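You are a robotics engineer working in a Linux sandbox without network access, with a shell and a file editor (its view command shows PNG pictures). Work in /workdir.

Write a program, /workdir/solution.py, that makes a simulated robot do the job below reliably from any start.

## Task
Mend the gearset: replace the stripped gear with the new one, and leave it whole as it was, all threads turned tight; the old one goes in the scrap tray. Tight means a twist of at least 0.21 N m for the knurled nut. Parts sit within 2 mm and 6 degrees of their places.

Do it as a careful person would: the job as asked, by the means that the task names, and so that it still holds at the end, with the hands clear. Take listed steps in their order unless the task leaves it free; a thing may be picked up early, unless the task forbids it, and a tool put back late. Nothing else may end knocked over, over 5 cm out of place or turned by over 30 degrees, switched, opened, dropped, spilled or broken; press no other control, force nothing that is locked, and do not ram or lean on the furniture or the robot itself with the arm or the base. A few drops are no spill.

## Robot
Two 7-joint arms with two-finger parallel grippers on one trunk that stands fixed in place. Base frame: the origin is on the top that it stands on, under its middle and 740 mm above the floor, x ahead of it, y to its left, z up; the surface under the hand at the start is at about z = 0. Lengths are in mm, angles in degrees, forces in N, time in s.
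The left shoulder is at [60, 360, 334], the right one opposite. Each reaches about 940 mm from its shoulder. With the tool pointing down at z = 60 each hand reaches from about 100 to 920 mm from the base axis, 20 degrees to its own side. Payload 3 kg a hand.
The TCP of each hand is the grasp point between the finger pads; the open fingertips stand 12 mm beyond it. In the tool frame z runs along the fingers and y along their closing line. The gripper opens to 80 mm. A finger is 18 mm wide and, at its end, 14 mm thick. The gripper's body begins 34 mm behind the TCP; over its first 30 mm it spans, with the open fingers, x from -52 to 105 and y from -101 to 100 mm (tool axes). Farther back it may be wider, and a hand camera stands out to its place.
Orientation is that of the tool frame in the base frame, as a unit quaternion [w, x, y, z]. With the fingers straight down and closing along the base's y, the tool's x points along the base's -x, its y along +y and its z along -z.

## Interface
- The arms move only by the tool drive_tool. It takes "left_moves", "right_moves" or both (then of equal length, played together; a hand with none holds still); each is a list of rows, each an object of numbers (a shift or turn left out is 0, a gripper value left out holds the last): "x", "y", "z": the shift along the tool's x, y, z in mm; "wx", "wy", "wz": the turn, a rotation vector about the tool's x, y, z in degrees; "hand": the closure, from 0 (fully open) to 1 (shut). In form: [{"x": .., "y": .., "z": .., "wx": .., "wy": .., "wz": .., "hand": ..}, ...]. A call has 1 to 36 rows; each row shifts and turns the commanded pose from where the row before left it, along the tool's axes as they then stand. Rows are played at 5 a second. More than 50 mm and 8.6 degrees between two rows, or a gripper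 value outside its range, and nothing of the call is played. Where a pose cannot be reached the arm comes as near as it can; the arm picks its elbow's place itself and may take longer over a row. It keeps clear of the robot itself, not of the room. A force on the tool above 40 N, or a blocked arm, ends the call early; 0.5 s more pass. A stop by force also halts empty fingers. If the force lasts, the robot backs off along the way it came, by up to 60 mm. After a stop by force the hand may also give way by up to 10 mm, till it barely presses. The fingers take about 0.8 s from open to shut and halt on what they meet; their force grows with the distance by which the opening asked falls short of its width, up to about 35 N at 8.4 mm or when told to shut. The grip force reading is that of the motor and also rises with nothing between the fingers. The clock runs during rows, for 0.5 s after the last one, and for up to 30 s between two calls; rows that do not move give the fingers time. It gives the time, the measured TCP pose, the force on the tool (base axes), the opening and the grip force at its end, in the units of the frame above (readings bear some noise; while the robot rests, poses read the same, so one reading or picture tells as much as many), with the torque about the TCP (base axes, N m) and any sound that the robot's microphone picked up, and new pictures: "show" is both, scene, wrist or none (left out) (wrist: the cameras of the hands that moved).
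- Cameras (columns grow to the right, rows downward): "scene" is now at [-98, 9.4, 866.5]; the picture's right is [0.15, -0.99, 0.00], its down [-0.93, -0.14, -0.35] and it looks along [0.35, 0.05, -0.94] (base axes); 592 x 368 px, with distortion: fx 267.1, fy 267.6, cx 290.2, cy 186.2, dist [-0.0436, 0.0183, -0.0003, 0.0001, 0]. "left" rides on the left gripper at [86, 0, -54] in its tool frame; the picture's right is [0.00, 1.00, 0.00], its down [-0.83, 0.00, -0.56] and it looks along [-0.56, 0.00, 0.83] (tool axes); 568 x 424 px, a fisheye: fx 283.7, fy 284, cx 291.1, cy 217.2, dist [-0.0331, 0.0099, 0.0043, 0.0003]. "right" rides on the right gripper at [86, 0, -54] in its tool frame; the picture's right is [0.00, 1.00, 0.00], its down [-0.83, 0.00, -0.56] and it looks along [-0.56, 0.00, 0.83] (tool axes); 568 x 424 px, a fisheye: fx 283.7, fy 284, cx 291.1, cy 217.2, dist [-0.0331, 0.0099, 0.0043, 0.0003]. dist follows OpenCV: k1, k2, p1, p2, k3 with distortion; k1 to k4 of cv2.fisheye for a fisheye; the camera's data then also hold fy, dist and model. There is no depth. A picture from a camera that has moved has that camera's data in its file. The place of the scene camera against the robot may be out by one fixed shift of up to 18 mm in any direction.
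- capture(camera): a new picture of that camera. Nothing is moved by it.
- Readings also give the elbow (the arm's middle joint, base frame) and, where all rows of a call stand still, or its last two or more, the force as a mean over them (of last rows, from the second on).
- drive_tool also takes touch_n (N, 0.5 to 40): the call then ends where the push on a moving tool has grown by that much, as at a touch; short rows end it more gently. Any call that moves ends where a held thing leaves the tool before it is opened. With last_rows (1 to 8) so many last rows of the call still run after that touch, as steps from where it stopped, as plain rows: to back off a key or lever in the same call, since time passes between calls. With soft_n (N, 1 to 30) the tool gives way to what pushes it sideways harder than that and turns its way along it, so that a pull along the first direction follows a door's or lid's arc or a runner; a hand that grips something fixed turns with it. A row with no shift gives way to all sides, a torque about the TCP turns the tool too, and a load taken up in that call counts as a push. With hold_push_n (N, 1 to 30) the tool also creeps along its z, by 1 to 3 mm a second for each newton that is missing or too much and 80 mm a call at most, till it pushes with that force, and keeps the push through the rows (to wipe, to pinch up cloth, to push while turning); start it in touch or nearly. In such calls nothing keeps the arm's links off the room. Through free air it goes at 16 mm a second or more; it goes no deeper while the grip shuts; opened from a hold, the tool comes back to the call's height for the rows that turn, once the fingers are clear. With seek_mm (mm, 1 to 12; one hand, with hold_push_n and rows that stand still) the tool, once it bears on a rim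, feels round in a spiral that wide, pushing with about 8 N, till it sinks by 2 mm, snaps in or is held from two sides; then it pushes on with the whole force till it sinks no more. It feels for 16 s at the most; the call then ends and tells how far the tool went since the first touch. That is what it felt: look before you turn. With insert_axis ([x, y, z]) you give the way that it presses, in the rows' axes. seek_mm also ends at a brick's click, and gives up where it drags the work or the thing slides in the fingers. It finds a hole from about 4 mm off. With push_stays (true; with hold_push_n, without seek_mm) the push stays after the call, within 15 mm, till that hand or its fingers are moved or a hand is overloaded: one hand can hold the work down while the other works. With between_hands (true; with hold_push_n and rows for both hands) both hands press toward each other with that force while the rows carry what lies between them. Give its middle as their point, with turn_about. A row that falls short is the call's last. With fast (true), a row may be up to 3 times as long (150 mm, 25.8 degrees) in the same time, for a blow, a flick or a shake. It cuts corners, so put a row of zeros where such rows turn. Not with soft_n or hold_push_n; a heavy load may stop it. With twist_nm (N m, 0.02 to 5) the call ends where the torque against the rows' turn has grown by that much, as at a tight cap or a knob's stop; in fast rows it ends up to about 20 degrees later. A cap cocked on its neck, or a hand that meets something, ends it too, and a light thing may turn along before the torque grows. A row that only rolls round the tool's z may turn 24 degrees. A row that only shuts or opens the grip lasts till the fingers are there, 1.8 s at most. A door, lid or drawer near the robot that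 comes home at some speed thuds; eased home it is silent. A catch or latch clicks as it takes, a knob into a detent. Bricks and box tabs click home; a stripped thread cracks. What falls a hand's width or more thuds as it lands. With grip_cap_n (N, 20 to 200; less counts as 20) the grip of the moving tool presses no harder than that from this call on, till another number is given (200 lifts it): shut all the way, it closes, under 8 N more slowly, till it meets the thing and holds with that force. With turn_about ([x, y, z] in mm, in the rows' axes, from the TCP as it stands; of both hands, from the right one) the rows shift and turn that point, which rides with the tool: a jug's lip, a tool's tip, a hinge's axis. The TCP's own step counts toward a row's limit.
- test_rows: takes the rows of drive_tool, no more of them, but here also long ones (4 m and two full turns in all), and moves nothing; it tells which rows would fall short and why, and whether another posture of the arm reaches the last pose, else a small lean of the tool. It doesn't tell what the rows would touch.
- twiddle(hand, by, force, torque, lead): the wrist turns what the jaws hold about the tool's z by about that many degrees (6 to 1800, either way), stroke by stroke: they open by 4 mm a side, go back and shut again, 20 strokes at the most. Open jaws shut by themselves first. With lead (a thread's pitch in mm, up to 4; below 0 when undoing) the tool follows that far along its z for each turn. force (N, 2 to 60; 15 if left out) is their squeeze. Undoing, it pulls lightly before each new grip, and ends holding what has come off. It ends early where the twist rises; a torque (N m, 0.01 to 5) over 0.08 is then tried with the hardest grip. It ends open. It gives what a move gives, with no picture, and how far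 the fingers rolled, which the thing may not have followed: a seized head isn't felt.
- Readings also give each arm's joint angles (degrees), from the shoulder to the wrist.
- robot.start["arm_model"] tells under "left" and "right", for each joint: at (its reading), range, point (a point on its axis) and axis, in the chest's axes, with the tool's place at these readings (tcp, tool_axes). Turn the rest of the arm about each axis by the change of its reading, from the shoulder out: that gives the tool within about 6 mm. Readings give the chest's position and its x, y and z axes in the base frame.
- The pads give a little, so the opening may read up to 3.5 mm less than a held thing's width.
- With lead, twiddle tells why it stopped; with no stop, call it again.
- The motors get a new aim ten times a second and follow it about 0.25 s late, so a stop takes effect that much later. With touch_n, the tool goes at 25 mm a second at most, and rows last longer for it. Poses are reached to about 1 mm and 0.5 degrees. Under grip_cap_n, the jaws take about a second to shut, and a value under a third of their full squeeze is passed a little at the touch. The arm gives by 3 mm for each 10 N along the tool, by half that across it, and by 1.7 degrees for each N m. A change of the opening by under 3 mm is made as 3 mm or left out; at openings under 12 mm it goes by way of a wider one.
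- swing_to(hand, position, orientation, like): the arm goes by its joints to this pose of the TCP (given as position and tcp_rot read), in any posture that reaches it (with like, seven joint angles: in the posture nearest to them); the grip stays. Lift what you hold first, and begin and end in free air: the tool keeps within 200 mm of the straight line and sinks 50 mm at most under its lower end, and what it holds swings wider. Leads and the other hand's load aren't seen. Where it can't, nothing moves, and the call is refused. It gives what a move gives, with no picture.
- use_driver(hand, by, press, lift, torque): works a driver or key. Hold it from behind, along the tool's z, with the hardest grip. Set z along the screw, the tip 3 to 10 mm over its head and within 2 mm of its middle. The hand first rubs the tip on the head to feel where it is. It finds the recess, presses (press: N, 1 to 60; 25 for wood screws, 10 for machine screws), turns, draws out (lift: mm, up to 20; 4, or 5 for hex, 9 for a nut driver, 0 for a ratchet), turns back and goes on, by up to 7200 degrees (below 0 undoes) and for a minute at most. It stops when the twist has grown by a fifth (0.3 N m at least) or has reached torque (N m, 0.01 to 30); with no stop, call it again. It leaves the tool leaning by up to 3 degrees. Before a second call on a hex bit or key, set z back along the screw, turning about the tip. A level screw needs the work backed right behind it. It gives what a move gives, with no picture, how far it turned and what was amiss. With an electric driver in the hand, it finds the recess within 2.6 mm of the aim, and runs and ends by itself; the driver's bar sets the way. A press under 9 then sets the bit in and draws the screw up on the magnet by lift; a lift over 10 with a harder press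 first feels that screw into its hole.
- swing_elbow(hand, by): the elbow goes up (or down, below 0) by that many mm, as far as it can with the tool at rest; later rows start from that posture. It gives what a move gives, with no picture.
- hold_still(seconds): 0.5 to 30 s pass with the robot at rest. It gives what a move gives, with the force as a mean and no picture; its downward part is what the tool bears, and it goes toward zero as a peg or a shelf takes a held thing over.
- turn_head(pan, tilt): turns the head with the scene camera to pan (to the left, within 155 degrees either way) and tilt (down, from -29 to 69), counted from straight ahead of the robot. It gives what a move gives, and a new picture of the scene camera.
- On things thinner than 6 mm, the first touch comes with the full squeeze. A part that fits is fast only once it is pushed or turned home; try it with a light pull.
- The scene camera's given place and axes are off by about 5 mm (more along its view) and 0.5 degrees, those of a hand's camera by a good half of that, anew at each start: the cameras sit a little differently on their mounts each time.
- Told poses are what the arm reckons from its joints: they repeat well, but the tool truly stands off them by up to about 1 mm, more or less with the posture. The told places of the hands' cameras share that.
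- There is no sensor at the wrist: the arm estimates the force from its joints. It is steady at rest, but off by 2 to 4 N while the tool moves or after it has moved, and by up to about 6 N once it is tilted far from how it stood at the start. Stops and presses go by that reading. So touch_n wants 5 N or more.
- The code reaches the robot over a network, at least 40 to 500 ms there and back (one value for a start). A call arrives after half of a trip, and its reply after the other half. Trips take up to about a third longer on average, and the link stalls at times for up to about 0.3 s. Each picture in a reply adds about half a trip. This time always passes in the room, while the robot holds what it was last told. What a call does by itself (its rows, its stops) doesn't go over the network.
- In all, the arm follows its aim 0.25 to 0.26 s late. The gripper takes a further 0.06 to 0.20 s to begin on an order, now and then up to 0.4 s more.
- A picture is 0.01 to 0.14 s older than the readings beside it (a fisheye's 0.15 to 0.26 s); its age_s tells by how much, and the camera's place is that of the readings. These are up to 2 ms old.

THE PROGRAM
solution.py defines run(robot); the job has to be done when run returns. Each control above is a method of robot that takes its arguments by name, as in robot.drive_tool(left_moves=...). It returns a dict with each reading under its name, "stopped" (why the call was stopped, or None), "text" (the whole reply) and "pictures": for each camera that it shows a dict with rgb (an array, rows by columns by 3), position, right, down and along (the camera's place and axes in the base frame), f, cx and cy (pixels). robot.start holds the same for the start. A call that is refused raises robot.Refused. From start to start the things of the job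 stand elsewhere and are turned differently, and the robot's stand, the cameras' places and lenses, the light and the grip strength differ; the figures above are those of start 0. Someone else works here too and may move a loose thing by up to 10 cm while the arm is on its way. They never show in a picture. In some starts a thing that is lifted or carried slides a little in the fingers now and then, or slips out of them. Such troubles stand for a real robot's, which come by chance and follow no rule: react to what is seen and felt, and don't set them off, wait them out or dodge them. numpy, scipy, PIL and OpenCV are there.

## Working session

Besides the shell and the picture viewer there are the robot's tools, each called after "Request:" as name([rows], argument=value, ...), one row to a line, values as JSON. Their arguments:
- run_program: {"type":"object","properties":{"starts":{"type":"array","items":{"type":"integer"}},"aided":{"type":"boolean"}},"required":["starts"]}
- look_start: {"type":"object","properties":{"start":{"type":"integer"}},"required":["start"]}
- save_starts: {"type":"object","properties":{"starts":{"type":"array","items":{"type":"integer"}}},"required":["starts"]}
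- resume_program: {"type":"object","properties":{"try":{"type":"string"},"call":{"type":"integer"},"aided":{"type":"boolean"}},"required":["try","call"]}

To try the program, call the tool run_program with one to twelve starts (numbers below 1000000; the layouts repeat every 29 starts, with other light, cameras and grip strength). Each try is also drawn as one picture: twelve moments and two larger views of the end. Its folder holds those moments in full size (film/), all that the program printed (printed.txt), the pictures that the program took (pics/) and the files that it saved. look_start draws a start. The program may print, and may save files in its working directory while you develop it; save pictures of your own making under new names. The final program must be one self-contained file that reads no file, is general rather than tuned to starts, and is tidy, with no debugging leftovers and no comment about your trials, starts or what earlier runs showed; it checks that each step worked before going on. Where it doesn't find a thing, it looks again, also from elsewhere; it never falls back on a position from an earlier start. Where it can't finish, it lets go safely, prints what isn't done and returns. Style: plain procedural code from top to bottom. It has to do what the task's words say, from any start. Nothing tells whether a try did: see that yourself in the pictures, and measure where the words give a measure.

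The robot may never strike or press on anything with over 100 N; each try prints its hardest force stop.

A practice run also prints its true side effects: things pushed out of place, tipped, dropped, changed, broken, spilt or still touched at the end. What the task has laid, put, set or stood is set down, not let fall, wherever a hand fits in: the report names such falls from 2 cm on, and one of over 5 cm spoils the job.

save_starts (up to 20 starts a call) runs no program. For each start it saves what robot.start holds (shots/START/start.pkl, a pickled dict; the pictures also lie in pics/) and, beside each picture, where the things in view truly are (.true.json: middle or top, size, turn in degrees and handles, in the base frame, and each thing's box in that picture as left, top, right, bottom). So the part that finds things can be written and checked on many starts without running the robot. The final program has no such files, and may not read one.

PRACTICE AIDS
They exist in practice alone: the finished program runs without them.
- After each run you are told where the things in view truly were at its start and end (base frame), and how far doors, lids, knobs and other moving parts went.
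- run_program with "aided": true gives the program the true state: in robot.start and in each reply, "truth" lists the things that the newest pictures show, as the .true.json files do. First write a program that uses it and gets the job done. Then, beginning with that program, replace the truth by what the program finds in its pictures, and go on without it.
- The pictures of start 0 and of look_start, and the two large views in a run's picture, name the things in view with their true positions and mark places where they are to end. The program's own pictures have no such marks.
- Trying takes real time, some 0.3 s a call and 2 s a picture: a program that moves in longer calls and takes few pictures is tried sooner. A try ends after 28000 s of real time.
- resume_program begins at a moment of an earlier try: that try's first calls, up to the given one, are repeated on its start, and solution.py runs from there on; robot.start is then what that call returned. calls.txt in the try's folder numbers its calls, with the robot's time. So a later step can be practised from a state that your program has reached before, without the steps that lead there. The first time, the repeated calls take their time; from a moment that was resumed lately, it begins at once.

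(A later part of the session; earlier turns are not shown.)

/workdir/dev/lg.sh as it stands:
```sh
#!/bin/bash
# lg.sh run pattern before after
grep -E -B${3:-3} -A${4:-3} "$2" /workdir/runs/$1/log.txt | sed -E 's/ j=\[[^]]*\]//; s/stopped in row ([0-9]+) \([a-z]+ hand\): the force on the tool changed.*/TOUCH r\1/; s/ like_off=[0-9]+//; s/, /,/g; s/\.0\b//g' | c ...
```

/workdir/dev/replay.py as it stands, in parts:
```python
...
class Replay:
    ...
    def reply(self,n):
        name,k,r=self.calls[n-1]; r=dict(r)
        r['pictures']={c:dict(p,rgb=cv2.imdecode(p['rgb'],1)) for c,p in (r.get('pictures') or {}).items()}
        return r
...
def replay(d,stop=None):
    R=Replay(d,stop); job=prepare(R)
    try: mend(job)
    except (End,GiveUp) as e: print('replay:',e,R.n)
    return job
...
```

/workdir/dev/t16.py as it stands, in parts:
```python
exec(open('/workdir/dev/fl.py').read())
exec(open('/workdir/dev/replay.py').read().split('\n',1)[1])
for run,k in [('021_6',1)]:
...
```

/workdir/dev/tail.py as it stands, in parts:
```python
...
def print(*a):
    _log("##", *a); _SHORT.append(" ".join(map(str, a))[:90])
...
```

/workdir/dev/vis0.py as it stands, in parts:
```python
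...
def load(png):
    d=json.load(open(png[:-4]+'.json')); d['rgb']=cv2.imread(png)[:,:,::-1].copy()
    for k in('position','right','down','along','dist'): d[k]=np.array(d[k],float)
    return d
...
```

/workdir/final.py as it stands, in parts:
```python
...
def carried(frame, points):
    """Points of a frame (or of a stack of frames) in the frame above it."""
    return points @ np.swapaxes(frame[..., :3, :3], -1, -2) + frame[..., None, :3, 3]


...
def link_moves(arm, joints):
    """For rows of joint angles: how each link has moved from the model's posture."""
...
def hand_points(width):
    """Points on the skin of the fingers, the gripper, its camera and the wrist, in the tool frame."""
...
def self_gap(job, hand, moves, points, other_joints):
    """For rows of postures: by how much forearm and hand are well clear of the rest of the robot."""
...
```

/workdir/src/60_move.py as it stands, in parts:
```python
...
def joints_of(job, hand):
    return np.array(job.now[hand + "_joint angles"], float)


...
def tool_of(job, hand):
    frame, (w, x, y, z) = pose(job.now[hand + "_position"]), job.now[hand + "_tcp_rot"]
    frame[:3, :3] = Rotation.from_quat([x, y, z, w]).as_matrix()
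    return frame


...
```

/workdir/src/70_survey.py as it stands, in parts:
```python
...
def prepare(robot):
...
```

```bash
cd /workdir; sed -n '205,470p' runs/022_start107/log.txt | grep -v "best_fit stripped gear m=0.[012]" | sed -E 's/ j=\[[^]]*\]//; s/stopped in row ([0-9]+) \([a-z]+ hand\): the force on the tool changed.*/TOUCH r\1/; s/ like_off=[0-9]+//; s/, /,/g; s/\.0\b//g; s/ true None//; s/ F=\[[^]]*\]//' | cut -c1-130 | grep -vE "swing|test_rows" | head -150
```

```text
179 drive r t=358 p=[380.1,229.9,77.1] w=70.2  
183 drive r t=365 p=[209.2,9.6,154.2] w=70.2 {'show': 'wrist'} 
   > register [244.8,10,-0.3] yaw -0.3 tilt 0 m=0.64
   > best_fit stripped gear m=0.37 [208.7,10.3,64.9] yaw -0.3 tilt 0.5
184 drive r t=367 p=[208.4,9.7,154.2] w=70.2  
185 drive r t=370 p=[208.7,10.1,103.7] w=70.2 {'touch_n': 15} 
186 drive r t=371 p=[208.4,10,78.2] w=70.2 {'touch_n': 10} 
187 drive r t=373 p=[208.3,10,78.3] w=50.8  
188 drive r t=375 p=[209,10.2,144.4] w=10.8  stopped in row 7 (right hand): the held thing left the tool; the commanded pose is no
## Setback: the stripped gear slipped from the fingers
   > rank left 108->263 cost 37 at [233,-3,171]
   > rank right 108->266 cost 0 at [233,12,170]
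189 drive r t=378 p=[209,10.2,144.3] w=80  
192 drive r t=380 p=[232.5,12.3,170.3] w=80 {'show': 'wrist'} 
   > rank left 108->263 cost 37 at [186,-4,171]
   > rank right 108->266 cost 5 at [211,-13,170]
193 drive r t=382 p=[232.5,12.3,170.3] w=80  
196 drive r t=387 p=[211,-14,170.6] w=80 {'show': 'wrist'} 
   > best_fit stripped gear m=0.38 [208.7,10.4,64.8] yaw -0.3 tilt 0.7
   > best_fit stripped gear m=0.31 [208.4,10.6,65] yaw 61.1 tilt 3.7
   > best_fit stripped gear m=0.41 [209.2,10.6,65] yaw 61.3 tilt 2.6
   > inspect stripped gear at [209,10,60] True [209.2,10.6,65] yaw 61.3 tilt 2.6
   > rank left 48->27 cost 77 at [209,11,78]
   > rank right 48->27 cost 24 at [209,11,78]
197 drive r t=397 p=[210.9,-14,170.6] w=70  
200 drive r t=402 p=[209.8,11,154.6] w=70 {'show': 'wrist'} 
   > register [245.2,10.2,0.1] yaw -0.3 tilt 0.1 m=0.65
   > best_fit stripped gear m=0.45 [209.1,10.5,64.6] yaw -0.3 tilt 0.2
201 drive r t=403 p=[209.5,10.3,154.4] w=70  
202 drive r t=406 p=[208.8,10.6,103.2] w=70 {'touch_n': 15} 
203 drive r t=408 p=[209.4,10.5,77.7] w=70 {'touch_n': 10} 
204 drive r t=410 p=[209.2,10.5,77.6] w=50.8  
205 drive r t=412 p=[209.4,10.1,153.8] w=50.8  
   > rank right 1728->381 cost 9 at [116,176,17]
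208 drive r t=417 p=[116.5,175.6,117.1] w=50.8 {'show': 'wrist'} 
   > best_fit tray m=0.44 [116.9,178,-3.1] yaw 106.6 tilt 0.1
209 drive r t=418 p=[116.6,176.2,86.6] w=50.8  
210 drive r t=419 p=[116.6,176.3,86.8] w=50.8 {'touch_n': 10} 
211 drive r t=421 p=[117.2,176.7,117.3] w=50.8  
## Setback: something is in the way under the stripped gear
   > rank right 14400->556 cost 53 at [220,190,13]
215 drive r t=434 p=[220.4,190.4,27.1] w=50.8 {'touch_n': 10} 
216 drive r t=437 p=[220.4,190.4,13] w=50.8 {'touch_n': 6} TOUCH r10
217 drive r t=439 p=[220.3,189.9,13] w=68.8  
218 drive r t=441 p=[220.5,190.1,73.2] w=68.8  
219 drive r t=442 p=[220.3,190.2,73] w=68.8 {'show': 'wrist'} 
   > best_fit stripped gear m=0.38 [220.1,190,0.2] yaw -14.7 tilt 0
   > rank left 336->65 cost 137 at [220,190,16]
   > rank right 336->378 cost 0 at [220,190,14]
220 drive r t=444 p=[220.3,190.2,73] w=68.8  
223 drive r t=447 p=[220,190,74] w=68.8 {'show': 'wrist'} 
   > best_fit stripped gear m=0.37 [219.9,189.8,0.4] yaw -14.8 tilt 0.1
224 drive r t=449 p=[220,190.1,74.1] w=68.8  
225 drive r t=451 p=[219.6,190.3,38.9] w=68.8 {'touch_n': 15} 
226 drive r t=453 p=[219.1,189.3,13.6] w=68.8 {'touch_n': 10} 
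227 drive r t=454 p=[219.1,189.3,13.6] w=50.8  
228 drive r t=456 p=[219.3,189.8,73.7] w=50.8  
   > rank right 1728->0 
   > rank right 14400->757 cost 46 at [359,70,14]
231 drive r t=464 p=[359.7,69.5,27.3] w=50.8 {'touch_n': 10} 
232 drive r t=467 p=[359.4,70.3,19.2] w=50.8 {'touch_n': 6} TOUCH r7
233 drive r t=468 p=[359.4,70.3,19.2] w=68.8  
234 drive r t=470 p=[359.1,69.6,73.4] w=68.8  
235 drive r t=471 p=[359.1,69.7,73.4] w=68.8 {'show': 'wrist'} 
   > best_fit stripped gear m=0.41 [360.5,70.4,-0] yaw 15.1 tilt 0
   > rank left 336->162 cost 51 at [361,70,13]
   > rank right 336->160 cost 150 at [361,70,13]
236 drive l t=473 p=[476.2,380.1,460.4] w=70  
242 drive l t=487 p=[360.6,70.5,73.7] w=70 {'show': 'wrist'} 
   > best_fit stripped gear m=0.41 [359.3,70.4,-0.2] yaw 15.2 tilt 0
243 drive l t=489 p=[359.3,70.5,73.5] w=70  
244 drive l t=491 p=[359.5,70.5,38.3] w=70 {'touch_n': 15} 
245 drive l t=493 p=[359.7,70.4,12.8] w=70 {'touch_n': 10} 
246 drive l t=494 p=[359.7,70.4,13] w=50.8  
247 drive l t=496 p=[359,71.3,59.1] w=18  stopped in row 5 (left hand): the held thing left the tool; the commanded pose is now th
## Setback: the stripped gear slipped from the fingers
   > rank left 108->285 cost 31 at [382,85,111]
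   > rank right 108->294 cost 4 at [349,50,110]
248 drive r t=498 p=[480.8,-379.4,444.5] w=79.6  
254 drive r t=509 p=[348.8,49.9,111.1] w=79.6 {'show': 'wrist'} 
   > rank left 108->285 cost 35 at [345,94,111]
   > rank right 108->294 cost 2 at [337,81,110]
255 drive r t=511 p=[348.8,49.9,111.1] w=79.6  
258 drive r t=515 p=[337.8,80.9,110.2] w=79.6 {'show': 'wrist'} 
   > best_fit stripped gear m=0.38 [356.3,78.9,-0.2] yaw 0.3 tilt 4.6
   > best_fit stripped gear m=0.45 [356.3,78.8,-0.2] yaw 0.2 tilt 5
   > best_fit stripped gear m=0.31 [356.9,83.4,3.2] yaw -29.1 tilt 8.7
   > best_fit stripped gear m=0.36 [356.6,83.2,3.1] yaw -28.9 tilt 7.9
   > best_fit stripped gear m=0.40 [356.8,79.8,-0.2] yaw 0.2 tilt 0
   > inspect stripped gear at [359,71,0] True [356.3,78.8,-0.2] yaw 0.2 tilt 5
   > rank left 356->190 cost 67 at [357,80,15]
   > rank right 356->184 cost 170 at [357,80,15]
259 drive l t=524 p=[476.2,379.9,460.3] w=70  
265 drive l t=536 p=[357.1,79.4,74.8] w=70 {'show': 'wrist'} 
   > best_fit stripped gear m=0.38 [355.7,79.1,-0.5] yaw 0.2 tilt 2
266 drive l t=537 p=[355.8,79.3,73.9] w=70  
267 drive l t=539 p=[355.9,79.4,39.1] w=70 {'touch_n': 15} 
268 drive l t=541 p=[355.8,79.4,14] w=70 {'touch_n': 10} 
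269 drive l t=543 p=[355.8,79.4,14] w=49.6  
270 drive l t=545 p=[355.3,79.8,74.1] w=49.6  
   > rank left 1728->0 
   > rank left 14400->864 cost 27 at [360,70,15]
273 drive l t=553 p=[359.8,70.3,28.5] w=49.6 {'touch_n': 10} 
274 drive l t=556 p=[360.2,69.4,14.7] w=49.6 {'touch_n': 6} TOUCH r9
275 drive l t=557 p=[360.1,69.9,14.6] w=67.6  
276 drive l t=559 p=[359.8,69.8,75] w=67.6  
277 drive l t=560 p=[359.9,69.8,74.8] w=67.6 {'show': 'wrist'} 
   > best_fit stripped gear m=0.42 [360.4,69.9,-0.1] yaw -14.8 tilt 0
   > rank left 336->171 cost 195 at [360,70,13]
   > rank right 336->170 cost 157 at [360,70,13]
278 drive r t=563 p=[480.7,-379.7,442] w=69.6  
284 drive r t=577 p=[360.7,70.2,73.5] w=69.6 {'show': 'wrist'} 
   > best_fit stripped gear m=0.41 [361.1,70,-0.2] yaw -14.7 tilt 0
285 drive r t=579 p=[360.7,70.1,73.4] w=69.6  
286 drive r t=581 p=[360.8,69.6,38.6] w=69.6 {'touch_n': 15} 
287 drive r t=583 p=[360.9,70.4,13] w=69.6 {'touch_n': 10} 
288 drive r t=585 p=[360.8,69.5,13.1] w=49.8  
289 drive r t=587 p=[361.1,69.5,73.4] w=49.8  
   > rank right 1728->0 
   > rank right 14400->742 cost 26 at [360,70,14]
292 drive r t=594 p=[359.2,69.2,27.1] w=49.8 {'touch_n': 10} 
293 drive r t=597 p=[359.4,70,13.1] w=49.8 {'touch_n': 6} TOUCH r10
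294 drive r t=598 p=[359.4,70.1,13] w=67.8  
295 drive r t=600 p=[359.2,70,73] w=67.8  
296 drive r t=601 p=[359.3,70,72.8] w=67.8 {'show': 'wrist'} 
   > best_fit stripped gear m=0.39 [359.9,69.9,0] yaw -14.7 tilt 0
   > rank left 336->171 cost 201 at [360,70,14]
   > rank right 336->170 cost 300 at [360,70,14]
297 drive l t=604 p=[473.9,379.4,466.2] w=70.8  
303 drive l t=618 p=[359.7,70,73.3] w=70.8 {'show': 'wrist'} 
   > best_fit stripped gear m=0.41 [359.2,69.7,-0.1] yaw -14.7 tilt 0
304 drive l t=620 p=[359.7,70,73.2] w=70.8  
305 drive l t=622 p=[359.4,69.9,38.1] w=70.8 {'touch_n': 15} 
306 drive l t=624 p=[359,69.7,13.2] w=70.8 {'touch_n': 10} 
307 drive l t=626 p=[359,69.8,13.3] w=49.6  
308 drive l t=627 p=[359.2,70.2,72.8] w=49.6  
   > rank left 1728->0 
   > rank left 14400->864 cost 26 at [360,70,14]
311 drive l t=634 p=[359.4,69.3,27.1] w=49.6 {'touch_n': 10} 
312 drive l t=637 p=[360.2,69.4,13.2] w=49.6 {'touch_n': 6} TOUCH r10
313 drive l t=638 p=[360.2,69.4,13.2] w=67.6  
314 drive l t=640 p=[359.8,70.2,74.4] w=67.6  
315 drive l t=641 p=[359.8,69.9,74.3] w=67.6 {'show': 'wrist'} 
   > best_fit stripped gear m=0.42 [360.5,69.1,-0.2] yaw -14.7 tilt 0
   > rank left 336->153 cost 345 at [360,69,13]
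   > rank right 336->152 cost 307 at [360,69,13]
316 drive r t=644 p=[480.3,-379.6,444] w=70.8  
322 drive r t=658 p=[360.2,68.7,73.6] w=70.8 {'show': 'wrist'} 
## Setback: the stripped gear is not where it was
   > rank left 108->290 cost 35 at [347,92,111]
```

View /workdir/runs/022_start107/film.png

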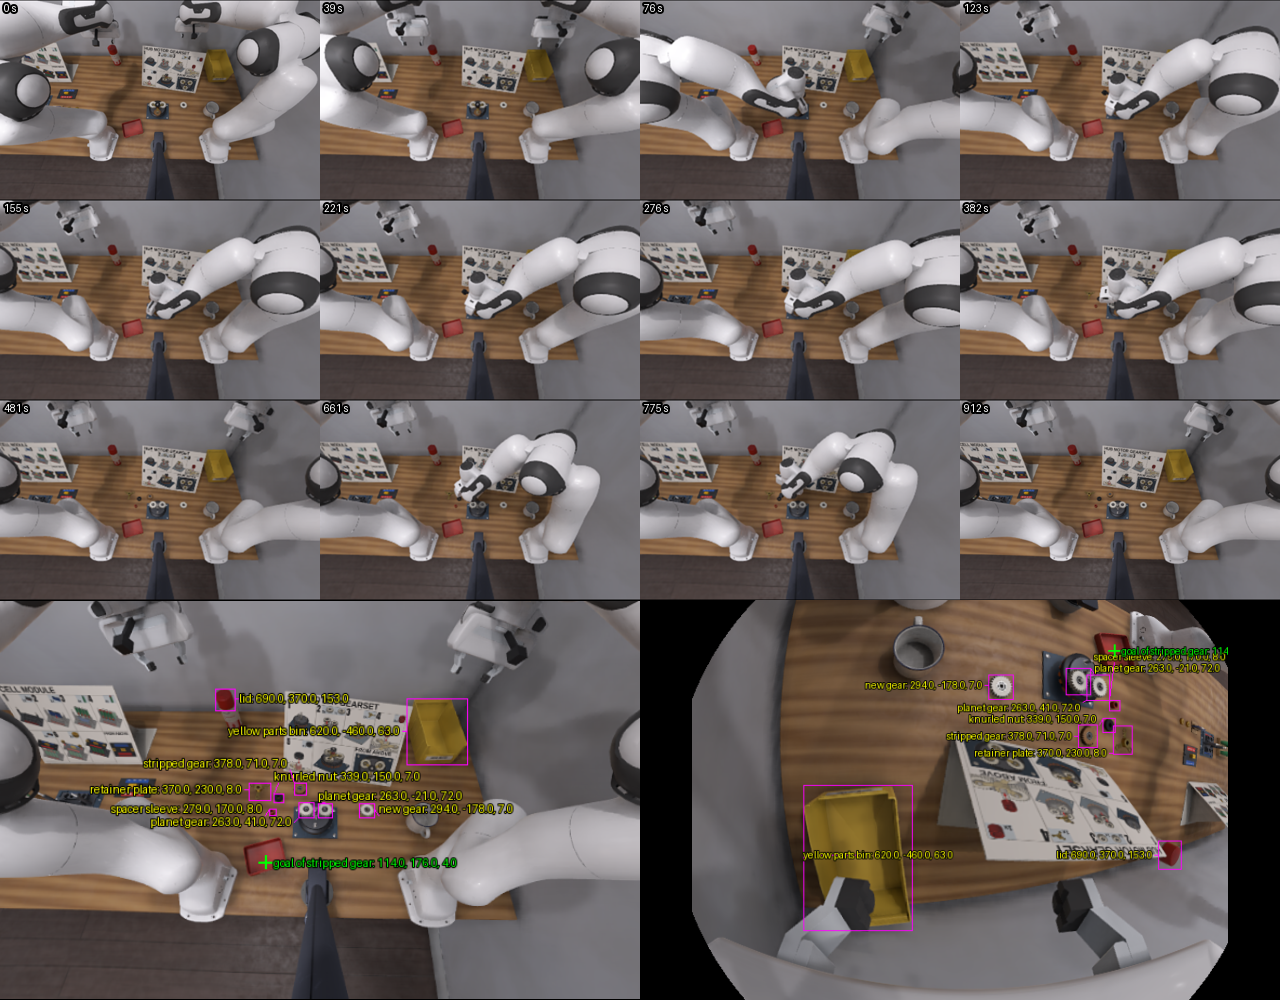

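```bash
cd /workdir; cat > dev/tx.py <<'EOF'
import pickle,sys
r=pickle.load(open(f'/workdir/runs/{sys.argv[1]}/rec.pkl','rb'))
for n in map(int,sys.argv[2:]):
    name,k,rep=r['calls'][n-1]; print(n,name,str(k)[:200]); print('   ',(rep['text'] if isinstance(rep,dict) else str(rep))[:int(900)].replace('\n',' | '))
EOF
python dev/tx.py 022_start107 206 207 209 210; grep -E "^20[5-9] " runs/022_start107/log.txt | cut -c1-140; echo; dev/lg.sh 022_start102 "force|stopped" 2 1 220 | grep -B2 -A1 -E "force on the tool (was|passed|rose|above)|stopped" | head -60
```

```text
206 swing_to {'hand': 'right', 'position': [116.18983666803665, 175.6941391133104, 117.30012568681244], 'orientation': [-7.992424175358926e-18, 0.9914448613738104, -0.1305261922200517, -6.070848880062641e-17], 'li
    time_s: 415.6 | left_position: [486.3, 378.2, 416.9] | left_tcp_rot: [-0.206, 0.043, 0.965, -0.155] | left_contact_force: [-0.6, -0.5, -0.9] | left_moment: [0.07, 0.05, 0.04] | left_gripper_width: 80.0 | left_grasp_force: 0.2 | left_joint angles: [66.2, -19.7, -66.5, 112.2, 0.3, 99.9, -0.3] | left_elbow: [98.9, 460.0, 643.1] | right_position: [116.4, 175.7, 117.3] | right_tcp_rot: [0.0, 0.992, -0.128, -0.002] | right_contact_force: [-0.8, -1.0, -0.8] | right_moment: [0.19, -0.07, -0.06] | right_gripper_width: 50.8 | right_grasp_force: 39.3 | right_joint angles: [84.0, 18.5, 0.0, 129.8, 0.4, 31.8, -81.7] | right_elbow: [79.0, -183.1, 607.9] | chest position: [-0.2, 0.2, 334.1] | chest axes: [[1.0, 0.0, 0.0], [0.0, 1.0, 0.0], [0.0, 0.0, 1.0]] | head pan, tilt: [1.2, 63.6]
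207 test_rows {'right_moves': [{'x': 1.4210854715202004e-14, 'y': 0.0, 'z': 100.00000000000001, 'wx': -1.7054024352426486e-31, 'wy': 7.062250076880254e-31, 'wz': 0.0}]}
    every row is in reach
209 drive_tool {'right_moves': [{'x': 0.056791172494297035, 'y': -0.5966678832545569, 'z': 12.5, 'wx': -4.2635060881066214e-32, 'wy': 1.7655625192200634e-31, 'wz': 0.0}, {'x': 0.056791172494297035, 'y': -0.596667883
    time_s: 418.4 | left_position: [486.4, 378.0, 417.0] | left_tcp_rot: [-0.206, 0.043, 0.965, -0.155] | left_contact_force: [-0.7, -0.5, -0.7] | left_moment: [0.07, 0.04, 0.04] | left_gripper_width: 80.0 | left_grasp_force: 0.0 | left_joint angles: [66.2, -19.7, -66.5, 112.1, 0.4, 99.9, -0.3] | left_elbow: [98.9, 460.0, 643.1] | right_position: [116.6, 176.2, 86.6] | right_tcp_rot: [0.0, 0.992, -0.128, -0.002] | right_contact_force: [-0.4, -0.9, -0.8] | right_moment: [0.16, 0.01, 0.06] | right_gripper_width: 50.8 | right_grasp_force: 38.4 | right_joint angles: [83.6, 22.7, 0.4, 129.2, 0.1, 28.0, -81.5] | right_elbow: [81.9, -163.2, 594.1] | right hand out of reach, approached as far as the arm can: row 3 (row 3: the arm would meet the robot's body; short by 7.0 mm and 0.0 degrees) | right joints allow a turn about the tool's z of: [110.0, 0.0] | chest position: [-0.2, 0.1, 334.1] | chest axes: [[1.0, 0.0, 0.0], [0.0, 1.0, 0.0], 
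210 drive_tool {'right_moves': [{'x': 0.0272095554286607, 'y': -0.2600517730296227, 'z': 7.89980420953254, 'wx': 0.004272527767903929, 'wy': 0.032453070364787624, 'wz': 0.04217726953387562}, {'x': 0.0225437719570014
    time_s: 419.3 | left_position: [486.4, 378.0, 417.0] | left_tcp_rot: [-0.206, 0.043, 0.965, -0.155] | left_contact_force: [-0.8, -0.4, -0.7] | left_moment: [0.06, 0.03, 0.05] | left_gripper_width: 80.0 | left_grasp_force: 0.1 | left_joint angles: [66.2, -19.7, -66.5, 112.1, 0.4, 99.9, -0.3] | left_elbow: [98.9, 460.0, 643.1] | right_position: [116.6, 176.3, 86.8] | right_tcp_rot: [0.0, 0.992, -0.128, -0.002] | right_contact_force: [-0.5, -0.9, -0.9] | right_moment: [0.17, 0.01, 0.05] | right_gripper_width: 50.8 | right_grasp_force: 38.8 | right_joint angles: [83.6, 22.7, 0.4, 129.2, 0.1, 28.1, -81.5] | right_elbow: [81.9, -163.2, 594.1] | right hand out of reach, approached as far as the arm can: row 1 (row 1: the arm would meet the robot's body; short by 8.0 mm and 0.0 degrees) | right joints allow a turn about the tool's z of: [110.0, 0.0] | chest position: [-0.2, 0.1, 334.1] | chest axes: [[1.0, 0.0, 0.0], [0.0, 1.0, 0.0], 
205 drive r t=412 p=[209.4, 10.1, 153.8] w=50.8 F=[-1.0, 0.0, -2.0] j=[65, -5, 3, 156, 0, 29, -126]  
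206 swing r t=416 p=[116.4, 175.7, 117.3] w=50.8 F=[-1.0, -1.0, -1.0] j=[84, 18, 0, 129, 0, 31, -81] like_off=1  
208 drive r t=417 p=[116.5, 175.6, 117.1] w=50.8 F=[-1.0, -1.0, -1.0] j=[84, 18, 0, 129, 0, 31, -81] {'show': 'wrist'} 
209 drive r t=418 p=[116.6, 176.2, 86.6] w=50.8 F=[-0.0, -1.0, -1.0] j=[83, 22, 0, 129, 0, 28, -81]  

225 drive l t=412 p=[208.6,60,104.7] w=50.8 F=[1,0,1] {'touch_n': 10} 
226 drive l t=413 p=[208.3,59.7,98.8] w=50.8 F=[1,1,1] {'touch_n': 8} TOUCH r6
227 drive l t=419 p=[207.3,59.9,80.5] w=51.2 F=[5,2,3] {'hold_push_n': 10,'seek_mm': 3,'insert_axis': [-0.0019977160380767077,-0.00011209629071372309,0.9999979982805229]} stopped in row 3 (left hand): the force on the to
228 drive l t=421 p=[207.3,60,80.7] w=51.2 F=[3,0,-2] {'hold_push_n': 10} stopped in row 6 (left hand): the force on the tool passed its limit at 40 N (the readings are from after the stop); the commanded pose is now the
229 drive l t=422 p=[207.4,59.9,80.5] w=51.2 F=[3,-2,-4] {'hold_push_n': 10,'seek_mm': 3,'insert_axis': [-0.0002238209432454037,0.007993605115907274,0.9999680255795365]} stopped in row 3 (left hand): the force on the too
230 drive l t=424 p=[207.5,60,80.5] w=51.2 F=[2,3,5] {'hold_push_n': 10} stopped in row 7 (left hand): the force on the tool passed its limit at 40 N (the readings are from after the stop); the commanded pose is now the 
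231 drive l t=426 p=[208.6,60.8,154.5] w=51.2 F=[-0,1,-1]  
--
285 drive r t=520 p=[207.7,60,104.8] w=50.5 F=[-0,-1,-1] {'touch_n': 10} 
286 drive r t=524 p=[207.9,59.9,77.7] w=50.5 F=[1,-1,2] {'touch_n': 8} 
287 drive r t=525 p=[207.7,60.1,76.7] w=68.6 F=[-0,-2,1]  stopped in row 1 (right hand): the force on the tool passed its limit at 40 N (the readings are from after the stop); the commanded pose is now the measured one
288 drive r t=527 p=[207.4,59.3,154.9] w=68.6 F=[1,-1,-1]  
--
329 drive r t=592 p=[244.1,60.4,143.2] w=20.1 F=[2,-3,-0] {'touch_n': 10} 
330 drive r t=595 p=[243.9,60.6,120.3] w=20.1 F=[1,-1,-1] {'touch_n': 8} TOUCH r14
331 drive r t=598 p=[244,60.2,107.9] w=20.1 F=[2,-1,-1] {'hold_push_n': 10,'seek_mm': 3,'insert_axis': [-0.006003915945176768,-0.0019879721683896427,0.9999800002799962]} stopped in row 3 (right hand): it sank and bears a
332 drive r t=599 p=[244,60.2,107.9] w=38.3 F=[2,-2,-2]  
--
384 drive r t=799 p=[244.2,61,124.3] w=43.9 F=[0,-1,-1]  
385 drive r t=801 p=[244.8,60.9,124.2] w=31.7 F=[2,-3,1]  
386 drive r t=802 p=[244.8,61,124.2] w=31.7 F=[1,-2,1] {'twist_nm': 0.2975} stopped in row 3 (right hand): the torque grew by the amount asked; the commanded pose is now the measured one
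387 drive r t=803 p=[244.8,61,124.1] w=49.8 F=[1,-0,-1]  
```

```bash
cd /workdir; sed -n '/^215 /,/^234 /p;/^279 /,/^290 /p' runs/022_start102/log.txt | sed -E 's/ like_off=[0-9]+//; s/, /,/g; s/\.0\b//g; s/ true None//; s/.insert_axis[^]]*\]//' | cut -c1-190; dev/lg.sh 022_start103 "limit at 40" 4 2 200; python dev/tx.py 022_start102 227 | tr '|' '\n' | grep -iE "stop|felt|sank|sound|moment"; python - <<'EOF'
exec(open('/workdir/dev/replay.py').read())
R=Replay('022_start107'); job=prepare(R); job.now=R.reply(209)
mv=link_moves(job.arms['right'],joints_of(job,'right')[None]); T=tool_of(job,'right'); P=carried(T,hand_points(51))
print(self_gap(job,'right',mv,hand_points(51),joints_of(job,'left')))
d=np.linalg.norm(P[:,:2]-(60,360),axis=1); k=d.argsort()[:3]; print(d[k],P[k]); d=np.linalg.norm(P[::7,:2]-(60,360),axis=1); print(d.min())
d=np.linalg.norm(P[:,:2],axis=1); k=d.argsort()[:3]; print(d[k],P[k])
EOF
```

```text
215 drive l t=394 p=[252.5,-195.5,73.5] w=70 F=[-0,-0,1] j=[73,30,-2,118,1,31,110]  
216 drive l t=396 p=[252.7,-196,38.3] w=70 F=[1,0,-0] j=[77,35,-6,117,7,28,107] {'touch_n': 15} 
217 drive l t=398 p=[252.7,-195.5,13.5] w=70 F=[1,1,1] j=[78,38,-6,116,9,25,105] {'touch_n': 10} 
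218 drive l t=400 p=[252.6,-195.6,13.5] w=50.8 F=[1,1,2] j=[78,38,-6,116,9,25,105]  
219 drive l t=402 p=[252.3,-195.3,72.9] w=50.8 F=[1,0,-0] j=[79,30,-8,118,7,31,106]  
   > rank left 24->24 cost 37 at [208,60,78] j=[101,-21,-45,167,-29,32,91]
220 swing r t=404 p=[488.1,-376.7,408.3] w=68.6 F=[1,-1,-1] j=[71,-21,-71,112,-1,100,1]  
221 swing l t=407 p=[207.7,59.9,155] w=50.8 F=[3,2,-0] j=[99,-20,-42,166,-26,31,89]  
223 drive l t=408 p=[207.9,59.7,155] w=50.8 F=[3,2,-0] j=[99,-20,-42,166,-26,31,89] {'show': 'wrist'} 
   > measure_hold new gear m=0.27 [0,0.3,13.2] axis [-0.1,-0.1] world [207.8,60,141.8] yaw -29 tilt 0.2
   > register [244.2,60.3,-0.9] yaw 0.1 tilt 0.1 m=0.63
   > tooth_phase 0
224 drive l t=409 p=[207.9,59.7,154.9] w=50.8 F=[3,2,0] j=[99,-20,-42,166,-26,31,88]  
225 drive l t=412 p=[208.6,60,104.7] w=50.8 F=[1,0,1] j=[106,-6,-47,167,-15,17,80] {'touch_n': 10} 
226 drive l t=413 p=[208.3,59.7,98.8] w=50.8 F=[1,1,1] j=[108,-4,-47,167,-11,15,77] {'touch_n': 8} stopped in row 6 (left hand): the force on the tool changed by as much as was asked; the co
227 drive l t=419 p=[207.3,59.9,80.5] w=51.2 F=[5,2,3] j=[113,2,-47,167,7,10,65] {'hold_push_n': 10,'seek_mm': 3,} stopped in row 3 (left hand): the force on the tool passed its limit at 56 
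228 drive l t=421 p=[207.3,60,80.7] w=51.2 F=[3,0,-2] j=[112,2,-46,167,8,10,60] {'hold_push_n': 10} stopped in row 6 (left hand): the force on the tool passed its limit at 40 N (the readings
229 drive l t=422 p=[207.4,59.9,80.5] w=51.2 F=[3,-2,-4] j=[112,2,-46,167,7,10,61] {'hold_push_n': 10,'seek_mm': 3,} stopped in row 3 (left hand): the force on the tool passed its limit at 4
230 drive l t=424 p=[207.5,60,80.5] w=51.2 F=[2,3,5] j=[112,2,-46,167,8,10,56] {'hold_push_n': 10} stopped in row 7 (left hand): the force on the tool passed its limit at 40 N (the readings 
231 drive l t=426 p=[208.6,60.8,154.5] w=51.2 F=[-0,1,-1] j=[100,-20,-43,167,-28,30,82]  
   > rank left 14400->750 cost 73 at [440,290,13] j=[10,8,0,158,-0,14,-50]
232 swing l t=438 p=[338.8,190.7,154.5] w=51.2 F=[1,0,-1] j=[80,-29,-60,166,-43,36,60]  
233 swing l t=442 p=[440.2,369.8,73.5] w=51.2 F=[0,-2,-0] j=[1,7,-2,159,1,13,-62]  
234 swing l t=443 p=[439.6,289.5,73.2] w=51.2 F=[2,2,1] j=[9,8,0,158,0,13,-49]  
279 drive r t=509 p=[379.5,350.4,72.5] w=50.5 F=[2,-2,-3] j=[64,62,2,57,-2,59,-113]  
   > rank right 24->24 cost 4 at [208,60,77] j=[71,1,0,148,0,31,-117]
280 swing l t=512 p=[485.4,378.3,425.1] w=69 F=[2,2,1] j=[64,-20,-64,111,0,100,0]  
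281 swing r t=516 p=[208.3,60.6,153.9] w=50.5 F=[0,-1,-2] j=[65,1,4,147,0,30,-117]  
283 drive r t=516 p=[208.3,60.8,153.8] w=50.5 F=[0,-1,-2] j=[65,1,4,147,0,30,-117] {'show': 'wrist'} 
   > measure_hold new gear m=0.39 [0.3,-0.1,13] axis [-0,-0] world [208.6,61,140.8] yaw 30.6 tilt 0.1
   > register [243.9,60.3,-0.4] yaw -0 tilt 0 m=0.66
   > tooth_phase -0
284 drive r t=518 p=[207.3,60.4,154.8] w=50.5 F=[1,-1,-2] j=[65,1,4,147,0,31,-116]  
285 drive r t=520 p=[207.7,60,104.8] w=50.5 F=[-0,-1,-1] j=[65,9,4,148,-1,22,-115] {'touch_n': 10} 
286 drive r t=524 p=[207.9,59.9,77.7] w=50.5 F=[1,-1,2] j=[68,13,1,147,0,18,-116] {'touch_n': 8} 
287 drive r t=525 p=[207.7,60.1,76.7] w=68.6 F=[-0,-2,1] j=[68,13,1,147,-1,18,-116]  stopped in row 1 (right hand): the force on the tool passed its limit at 40 N (the readings are from afte
288 drive r t=527 p=[207.4,59.3,154.9] w=68.6 F=[1,-1,-1] j=[67,1,3,148,0,30,-116]  
289 drive r t=528 p=[207.5,59.4,154.5] w=68.6 F=[1,-1,-1] j=[67,1,3,148,0,30,-116] {'show': 'wrist'} 
   > register [243.9,60,-0.3] yaw -0.2 tilt 0 m=0.69
   > best_fit new gear m=0.74 [207.8,60.2,64.8] yaw -0.3 tilt 0.3
   > best_fit new gear m=0.75 [207.8,60.2,64.8] yaw -0.1 tilt 0.4
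   > rank left 336->63 cost 117 at [281,371,17] j=[-2,5,-0,160,-1,55,-1]
   > rank right 336->393 cost 4 at [281,371,17] j=[73,58,-0,66,-0,56,-122]
290 drive r t=532 p=[207.5,59.4,154.5] w=45.5 F=[1,-1,-1] j=[67,1,3,148,0,30,-116]  
318 drive l t=640 p=[244.8,-40.4,128.2] w=43.5 F=[0,-2,0]  
319 twidd l t=706 p=[245.2,-40.3,121.9] w=48.9 F=[0,-1,0] {'by': 1800,'lead': 1.75,'force': 30,'torque': 0.35} 
320 drive l t=707 p=[245.2,-40.3,121.9] w=44 F=[0,-1,1]  
321 drive l t=708 p=[245.1,-40.6,124.4] w=44 F=[1,-1,-0]  
322 twidd l t=775 p=[243.6,-39.7,126.6] w=32.5 F=[-1,-2,-1] {'by': 1800,'lead': 1.75,'force': 30,'torque': 0.35} the force on the tool passed its limit at 40 N (the readings are from after the stop); 
323 drive l t=777 p=[243.5,-39.7,126.6] w=44.2 F=[-1,-2,0]  
324 drive l t=778 p=[245.7,-40.3,124.7] w=44.2 F=[-2,-2,1]  
 left_moment: [-0.23, 0.68, 0.22] 
 right_moment: [0.09, 0.18, 0.12] 
[0.53]
[102.86 102.96 104.34] [[116.99 274.38 201.65]
 [117.15 274.36 241.65]
 [126.02 279.21 141.62]]
108.73977887239452
[110.54 110.6  110.64] [[ 74.24  81.89 141.72]
 [ 74.4   81.84 120.72]
 [ 74.42  81.87 186.72]]
```

```bash
cd /workdir; python - <<'EOF'
import pickle,glob
for d,ns in (('022_start103',(319,322,325,328)),):
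    r=pickle.load(open(f'/workdir/runs/{d}/rec.pkl','rb'))
    for n in ns:
        name,k,rep=r['calls'][n-1]
        print(n,name,[l for l in rep['text'].split('\n') if not l.startswith(('right_','chest','head','left_el','left_tcp'))])
EOF
grep -h twidd runs/022_*/log.txt | sed -E 's/ j=\[[^]]*\]//; s/\{.*\}//; s/, /,/g' | cut -c1-120
```

```text
319 twiddle ['time_s: 705.9', 'left_position: [245.2, -40.3, 121.9]', 'left_contact_force: [0.4, -1.1, 0.5]', 'left_mean force: [0.29, -1.01, 0.56]', 'left_moment: [0.16, 0.1, -0.05]', 'left_gripper_width: 48.9', 'left_grasp_force: 0.1', 'left_joint angles: [9.3, 10.0, 53.0, 148.4, -17.7, 26.4, -182.4]', 'fingers rolled: 1010.0', 'strokes: 7']
322 twiddle ['time_s: 775.0', 'left_position: [243.6, -39.7, 126.6]', 'left_contact_force: [-0.9, -2.0, -0.6]', 'left_moment: [0.19, -0.14, -0.08]', 'left_gripper_width: 32.5', 'left_grasp_force: 23.0', 'left_joint angles: [11.1, 8.1, 52.0, 148.7, -14.3, 27.0, -117.2]', 'stops so far: 1, the hardest at 40 N', 'stopped: the force on the tool passed its limit at 40 N (the readings are from after the stop); the commanded pose is now the measured one', 'fingers rolled: 818.0', 'strokes: 7']
325 twiddle ['time_s: 790.0', 'left_position: [245.8, -40.6, 124.5]', 'left_contact_force: [-1.6, -0.9, 0.2]', 'left_mean force: [-1.66, -0.86, 0.32]', 'left_moment: [0.06, -0.22, -0.02]', 'left_gripper_width: 50.0', 'left_grasp_force: 0.1', 'left_joint angles: [9.3, 9.3, 53.1, 148.4, -17.0, 26.8, -128.4]', 'stops so far: 1, the hardest at 40 N', 'fingers rolled: 11.0', 'strokes: 2', 'stopped: the twist at the wrist rose to the torque asked for']
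328 drive_tool ['time_s: 794.9', 'left_position: [244.7, -40.2, 123.9]', 'left_contact_force: [0.7, -1.6, 0.4]', 'left_moment: [0.21, -0.07, 0.03]', 'left_gripper_width: 44.0', 'left_grasp_force: 0.0', 'left_joint angles: [33.0, 6.3, 31.0, 148.8, -7.4, 26.0, 44.9]', "left joints allow a turn about the tool's z of: [290.0, -70.0]", 'stops so far: 1, the hardest at 40 N']
339 twidd r t=762 p=[195.0,10.6,121.5] w=48.8 F=[0.0,-1.0,-1.0]  
342 twidd r t=812 p=[194.8,10.6,122.8] w=49.0 F=[0.0,-1.0,-1.0]  the twist at the wrist rose to the torque asked for
318 twidd r t=802 p=[245.3,10.3,124.6] w=50.4 F=[-1.0,-1.0,-0.0]  
321 twidd r t=855 p=[244.5,9.8,122.8] w=49.8 F=[-1.0,-1.0,-2.0]  the twist at the wrist rose to the torque asked for
378 twidd r t=745 p=[244.9,60.0,121.6] w=48.8 F=[2.0,-1.0,-1.0]  
381 twidd r t=795 p=[244.4,60.6,122.2] w=48.8 F=[2.0,-1.0,-2.0]  the twist at the wrist rose to the torque asked for
319 twidd l t=706 p=[245.2,-40.3,121.9] w=48.9 F=[0.0,-1.0,0.0]  
322 twidd l t=775 p=[243.6,-39.7,126.6] w=32.5 F=[-1.0,-2.0,-1.0]  the force on the tool passed its limit at 40 N (the r
325 twidd l t=790 p=[245.8,-40.6,124.5] w=50.0 F=[-2.0,-1.0,0.0]  the twist at the wrist rose to the torque asked for
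324 twidd r t=674 p=[195.1,10.3,122.0] w=48.8 F=[-0.0,2.0,1.0]  
327 twidd r t=725 p=[195.0,10.3,123.1] w=48.8 F=[-1.0,-0.0,-1.0]  the twist at the wrist rose to the torque asked for
302 twidd r t=650 p=[245.2,9.7,122.3] w=48.8 F=[-1.0,-1.0,-0.0]  
305 twidd r t=699 p=[245.4,10.7,122.3] w=48.8 F=[-2.0,0.0,-1.0]  the twist at the wrist rose to the torque asked for
341 twidd l t=780 p=[244.9,-40.2,121.9] w=50.6 F=[-3.0,-1.0,-0.0]  
344 twidd l t=831 p=[244.7,-40.9,121.8] w=49.9 F=[-0.0,-0.0,-2.0]  the twist at the wrist rose to the torque asked for
419 twidd l t=965 p=[195.4,-139.9,122.2] w=48.8 F=[0.0,0.0,0.0]  
422 twidd l t=1013 p=[195.5,-139.8,123.3] w=48.8 F=[1.0,0.0,-1.0]  the twist at the wrist rose to the torque asked for
316 twidd l t=649 p=[245.6,-39.7,120.5] w=48.9 F=[-2.0,-1.0,1.0]  
319 twidd l t=710 p=[245.8,-39.1,119.7] w=48.9 F=[-1.0,-1.0,1.0]  the twist at the wrist rose to the torque asked for
317 twidd l t=737 p=[244.6,-90.2,122.8] w=50.4 F=[-2.0,2.0,-1.0]  
320 twidd l t=787 p=[244.5,-90.4,123.8] w=49.7 F=[-1.0,1.0,-1.0]  the twist at the wrist rose to the torque asked for
333 twidd l t=699 p=[244.9,-40.0,121.8] w=48.8 F=[-1.0,1.0,1.0]  
336 twidd l t=748 p=[244.9,-40.0,123.3] w=48.8 F=[0.0,0.0,0.0]  the twist at the wrist rose to the torque asked for
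```

```bash
cd /workdir; sed -n '/slipped/,/^24[0-9] /p' runs/022_start108/log.txt | grep -v "best_fit retainer m=0.[0123]" | sed -E 's/ j=\[[^]]*\]//; s/stopped in row ([0-9]+) \([a-z]+ hand\): the force on the tool changed.*/TOUCH r\1/; s/ like_off=[0-9]+//; s/, /,/g; s/\.0\b//g; s/ true None//' | cut -c1-130 | head -75
```

```text
## Setback: the retainer slipped from the fingers
   > rank left 108->244 cost 1 at [168,-59,110]
   > rank right 108->199 cost 41 at [198,-57,116]
179 drive l t=352 p=[196.2,-58.6,157.3] w=79.6 F=[0,1,-1]  
180 swing l t=353 p=[168.2,-58.6,109.8] w=79.6 F=[-0,1,-1]  
182 drive l t=354 p=[168.2,-58.5,109.9] w=79.6 F=[-0,1,-1] {'show': 'wrist'} 
   > rank left 108->244 cost 2 at [196,-31,110]
   > rank right 108->199 cost 42 at [197,-56,116]
183 drive l t=356 p=[168.3,-58.5,109.9] w=79.6 F=[-0,1,-1]  
184 swing l t=359 p=[196.2,-30.5,110] w=79.6 F=[0,-0,-2]  
186 drive l t=361 p=[196.1,-30.6,110] w=79.6 F=[0,-0,-2] {'show': 'wrist'} 
   > best_fit retainer m=0.48 [201.9,-3.7,20.8] yaw -162.5 tilt 148.2
   > best_fit retainer m=0.45 [201.9,-4.1,19.6] yaw -162 tilt 150.4
   > best_fit retainer m=0.54 [201.6,-3.8,19.3] yaw -162.7 tilt 149.1
   > best_fit retainer m=0.54 [201.5,-3.8,19.4] yaw -162.8 tilt 149.1
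   > inspect retainer at [196,-59,0] True [201.5,-3.8,19.4] yaw -162.8 tilt 149.1
   > rank left 48->18 cost 3 at [160,-140,78]
   > rank right 48->0 
187 drive l t=390 p=[196.1,-30.6,109.9] w=69.7 F=[1,0,-2]  
188 swing l t=393 p=[159.2,-140.1,204.8] w=69.7 F=[0,0,-1]  
189 swing l t=394 p=[159.5,-140.3,155.2] w=69.7 F=[1,-0,-1]  
191 drive l t=396 p=[159.5,-140.2,155.3] w=69.7 F=[0,-0,-1] {'show': 'wrist'} 
   > register [194.8,-140.3,-0.2] yaw 0.2 tilt 0.1 m=0.69
   > best_fit stripped gear m=0.42 [158.7,-140.3,64.7] yaw 0.2 tilt 0.4
192 drive l t=397 p=[158.5,-140,155.2] w=69.7 F=[0,-0,-1]  
193 drive l t=400 p=[158.7,-140.2,103.1] w=69.7 F=[2,0,-1] {'touch_n': 15} 
194 drive l t=402 p=[158.6,-139.8,77.9] w=69.7 F=[0,0,-2] {'touch_n': 10} 
195 drive l t=403 p=[158.6,-139.7,77.9] w=50.9 F=[0,0,-2]  
196 drive l t=406 p=[159.2,-140.1,154.6] w=50.9 F=[0,1,-1]  
   > rank left 1728->121 cost 53 at [144,41,18]
197 swing l t=408 p=[239.2,-140.2,154.5] w=50.9 F=[-1,1,-1]  
198 swing l t=410 p=[144.5,41.2,117.6] w=50.9 F=[1,0,0]  
200 drive l t=411 p=[144.6,41.3,117.3] w=50.9 F=[1,0,0] {'show': 'wrist'} 
   > best_fit tray m=0.39 [142.4,40.9,-3.9] yaw 108.6 tilt 0
201 drive l t=413 p=[142,41.7,67.8] w=50.9 F=[-0,0,-1]  
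202 drive l t=415 p=[142.1,40.5,31.8] w=50.9 F=[1,0,-1] {'touch_n': 10} 
203 drive l t=418 p=[142.8,40.5,16.9] w=50.9 F=[2,-0,0] {'touch_n': 6} TOUCH r10
204 drive l t=420 p=[142.8,40.6,17] w=68.8 F=[2,0,-0]  
205 drive l t=422 p=[142.7,41.2,117.1] w=68.9 F=[1,1,-1]  
206 drive l t=423 p=[142.7,41.3,116.8] w=68.9 F=[1,1,-1] {'show': 'wrist'} 
   > best_fit stripped gear m=0.44 [144.1,38.4,4.2] yaw 0 tilt 0
   > rank left 336->58 cost 45 at [216,-360,14]
   > rank right 336->0 
207 drive l t=426 p=[142.7,41.3,116.8] w=68.9 F=[1,1,-1]  
208 swing r t=429 p=[459.7,-360.1,507.3] w=79.9 F=[1,-0,1]  
209 swing l t=431 p=[272.7,-88.2,226.8] w=68.9 F=[1,1,-1]  
210 swing_to REFUSED it found no way there; nothing moved
211 swing l t=434 p=[295.3,-360.1,183.3] w=68.9 F=[-0,1,-0]  
212 swing_to REFUSED it found no way there; nothing moved
213 swing l t=436 p=[295.9,-359.7,273.9] w=68.9 F=[1,0,-0]  
214 swing_to REFUSED it found no way there; nothing moved
216 swing_to REFUSED it found no way there; nothing moved
217 swing_to REFUSED it found no way there; nothing moved
218 swing_to REFUSED it found no way there; nothing moved
220 swing l t=439 p=[216.2,-360.1,75.5] w=68.9 F=[1,0,-2]  
222 drive l t=441 p=[216.1,-359.6,75.3] w=68.9 F=[2,1,-2] {'show': 'wrist'} 
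   > best_fit new gear m=0.65 [217.2,-360.5,-0.3] yaw -1.1 tilt 0.1
   > best_fit new gear m=0.66 [217.2,-360.5,-0.3] yaw -1 tilt 0.1
223 drive l t=442 p=[217,-359.5,75] w=68.9 F=[1,1,-2]  
224 drive l t=444 p=[217.2,-360.4,40.1] w=68.9 F=[1,2,-2] {'touch_n': 15} 
225 drive l t=446 p=[217.5,-360.3,14.9] w=68.9 F=[-0,-0,-2] {'touch_n': 10} 
226 drive l t=448 p=[217.5,-360.3,15.1] w=50.6 F=[-0,-0,-2]  
227 drive l t=450 p=[216.7,-359.8,74] w=50.6 F=[1,1,-3]  
   > rank left 14400->720 cost 111 at [400,230,16]
228 swing_to REFUSED it found no way there; nothing moved
229 swing r t=453 p=[459.7,-360.3,507.4] w=79.9 F=[0,-0,1]  
230 swing_to REFUSED it found no way there; nothing moved
231 swing_to REFUSED it found no way there; nothing moved
232 swing_to REFUSED it found no way there; nothing moved
233 swing l t=458 p=[216.8,-279.9,275.9] w=50.6 F=[-1,1,-2]  
234 swing l t=461 p=[400.1,230.4,276.1] w=50.6 F=[0,1,-2]  
235 swing l t=463 p=[400.9,230.9,75.5] w=50.6 F=[2,-1,-2]  
237 drive l t=466 p=[400.5,230.4,29.6] w=50.6 F=[1,0,-2] {'touch_n': 10} 
238 drive l t=468 p=[401.2,230.9,15] w=50.6 F=[0,1,-1] {'touch_n': 6} TOUCH r10
239 drive l t=470 p=[400.8,230.7,14.9] w=68.6 F=[0,-1,-2]  
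```

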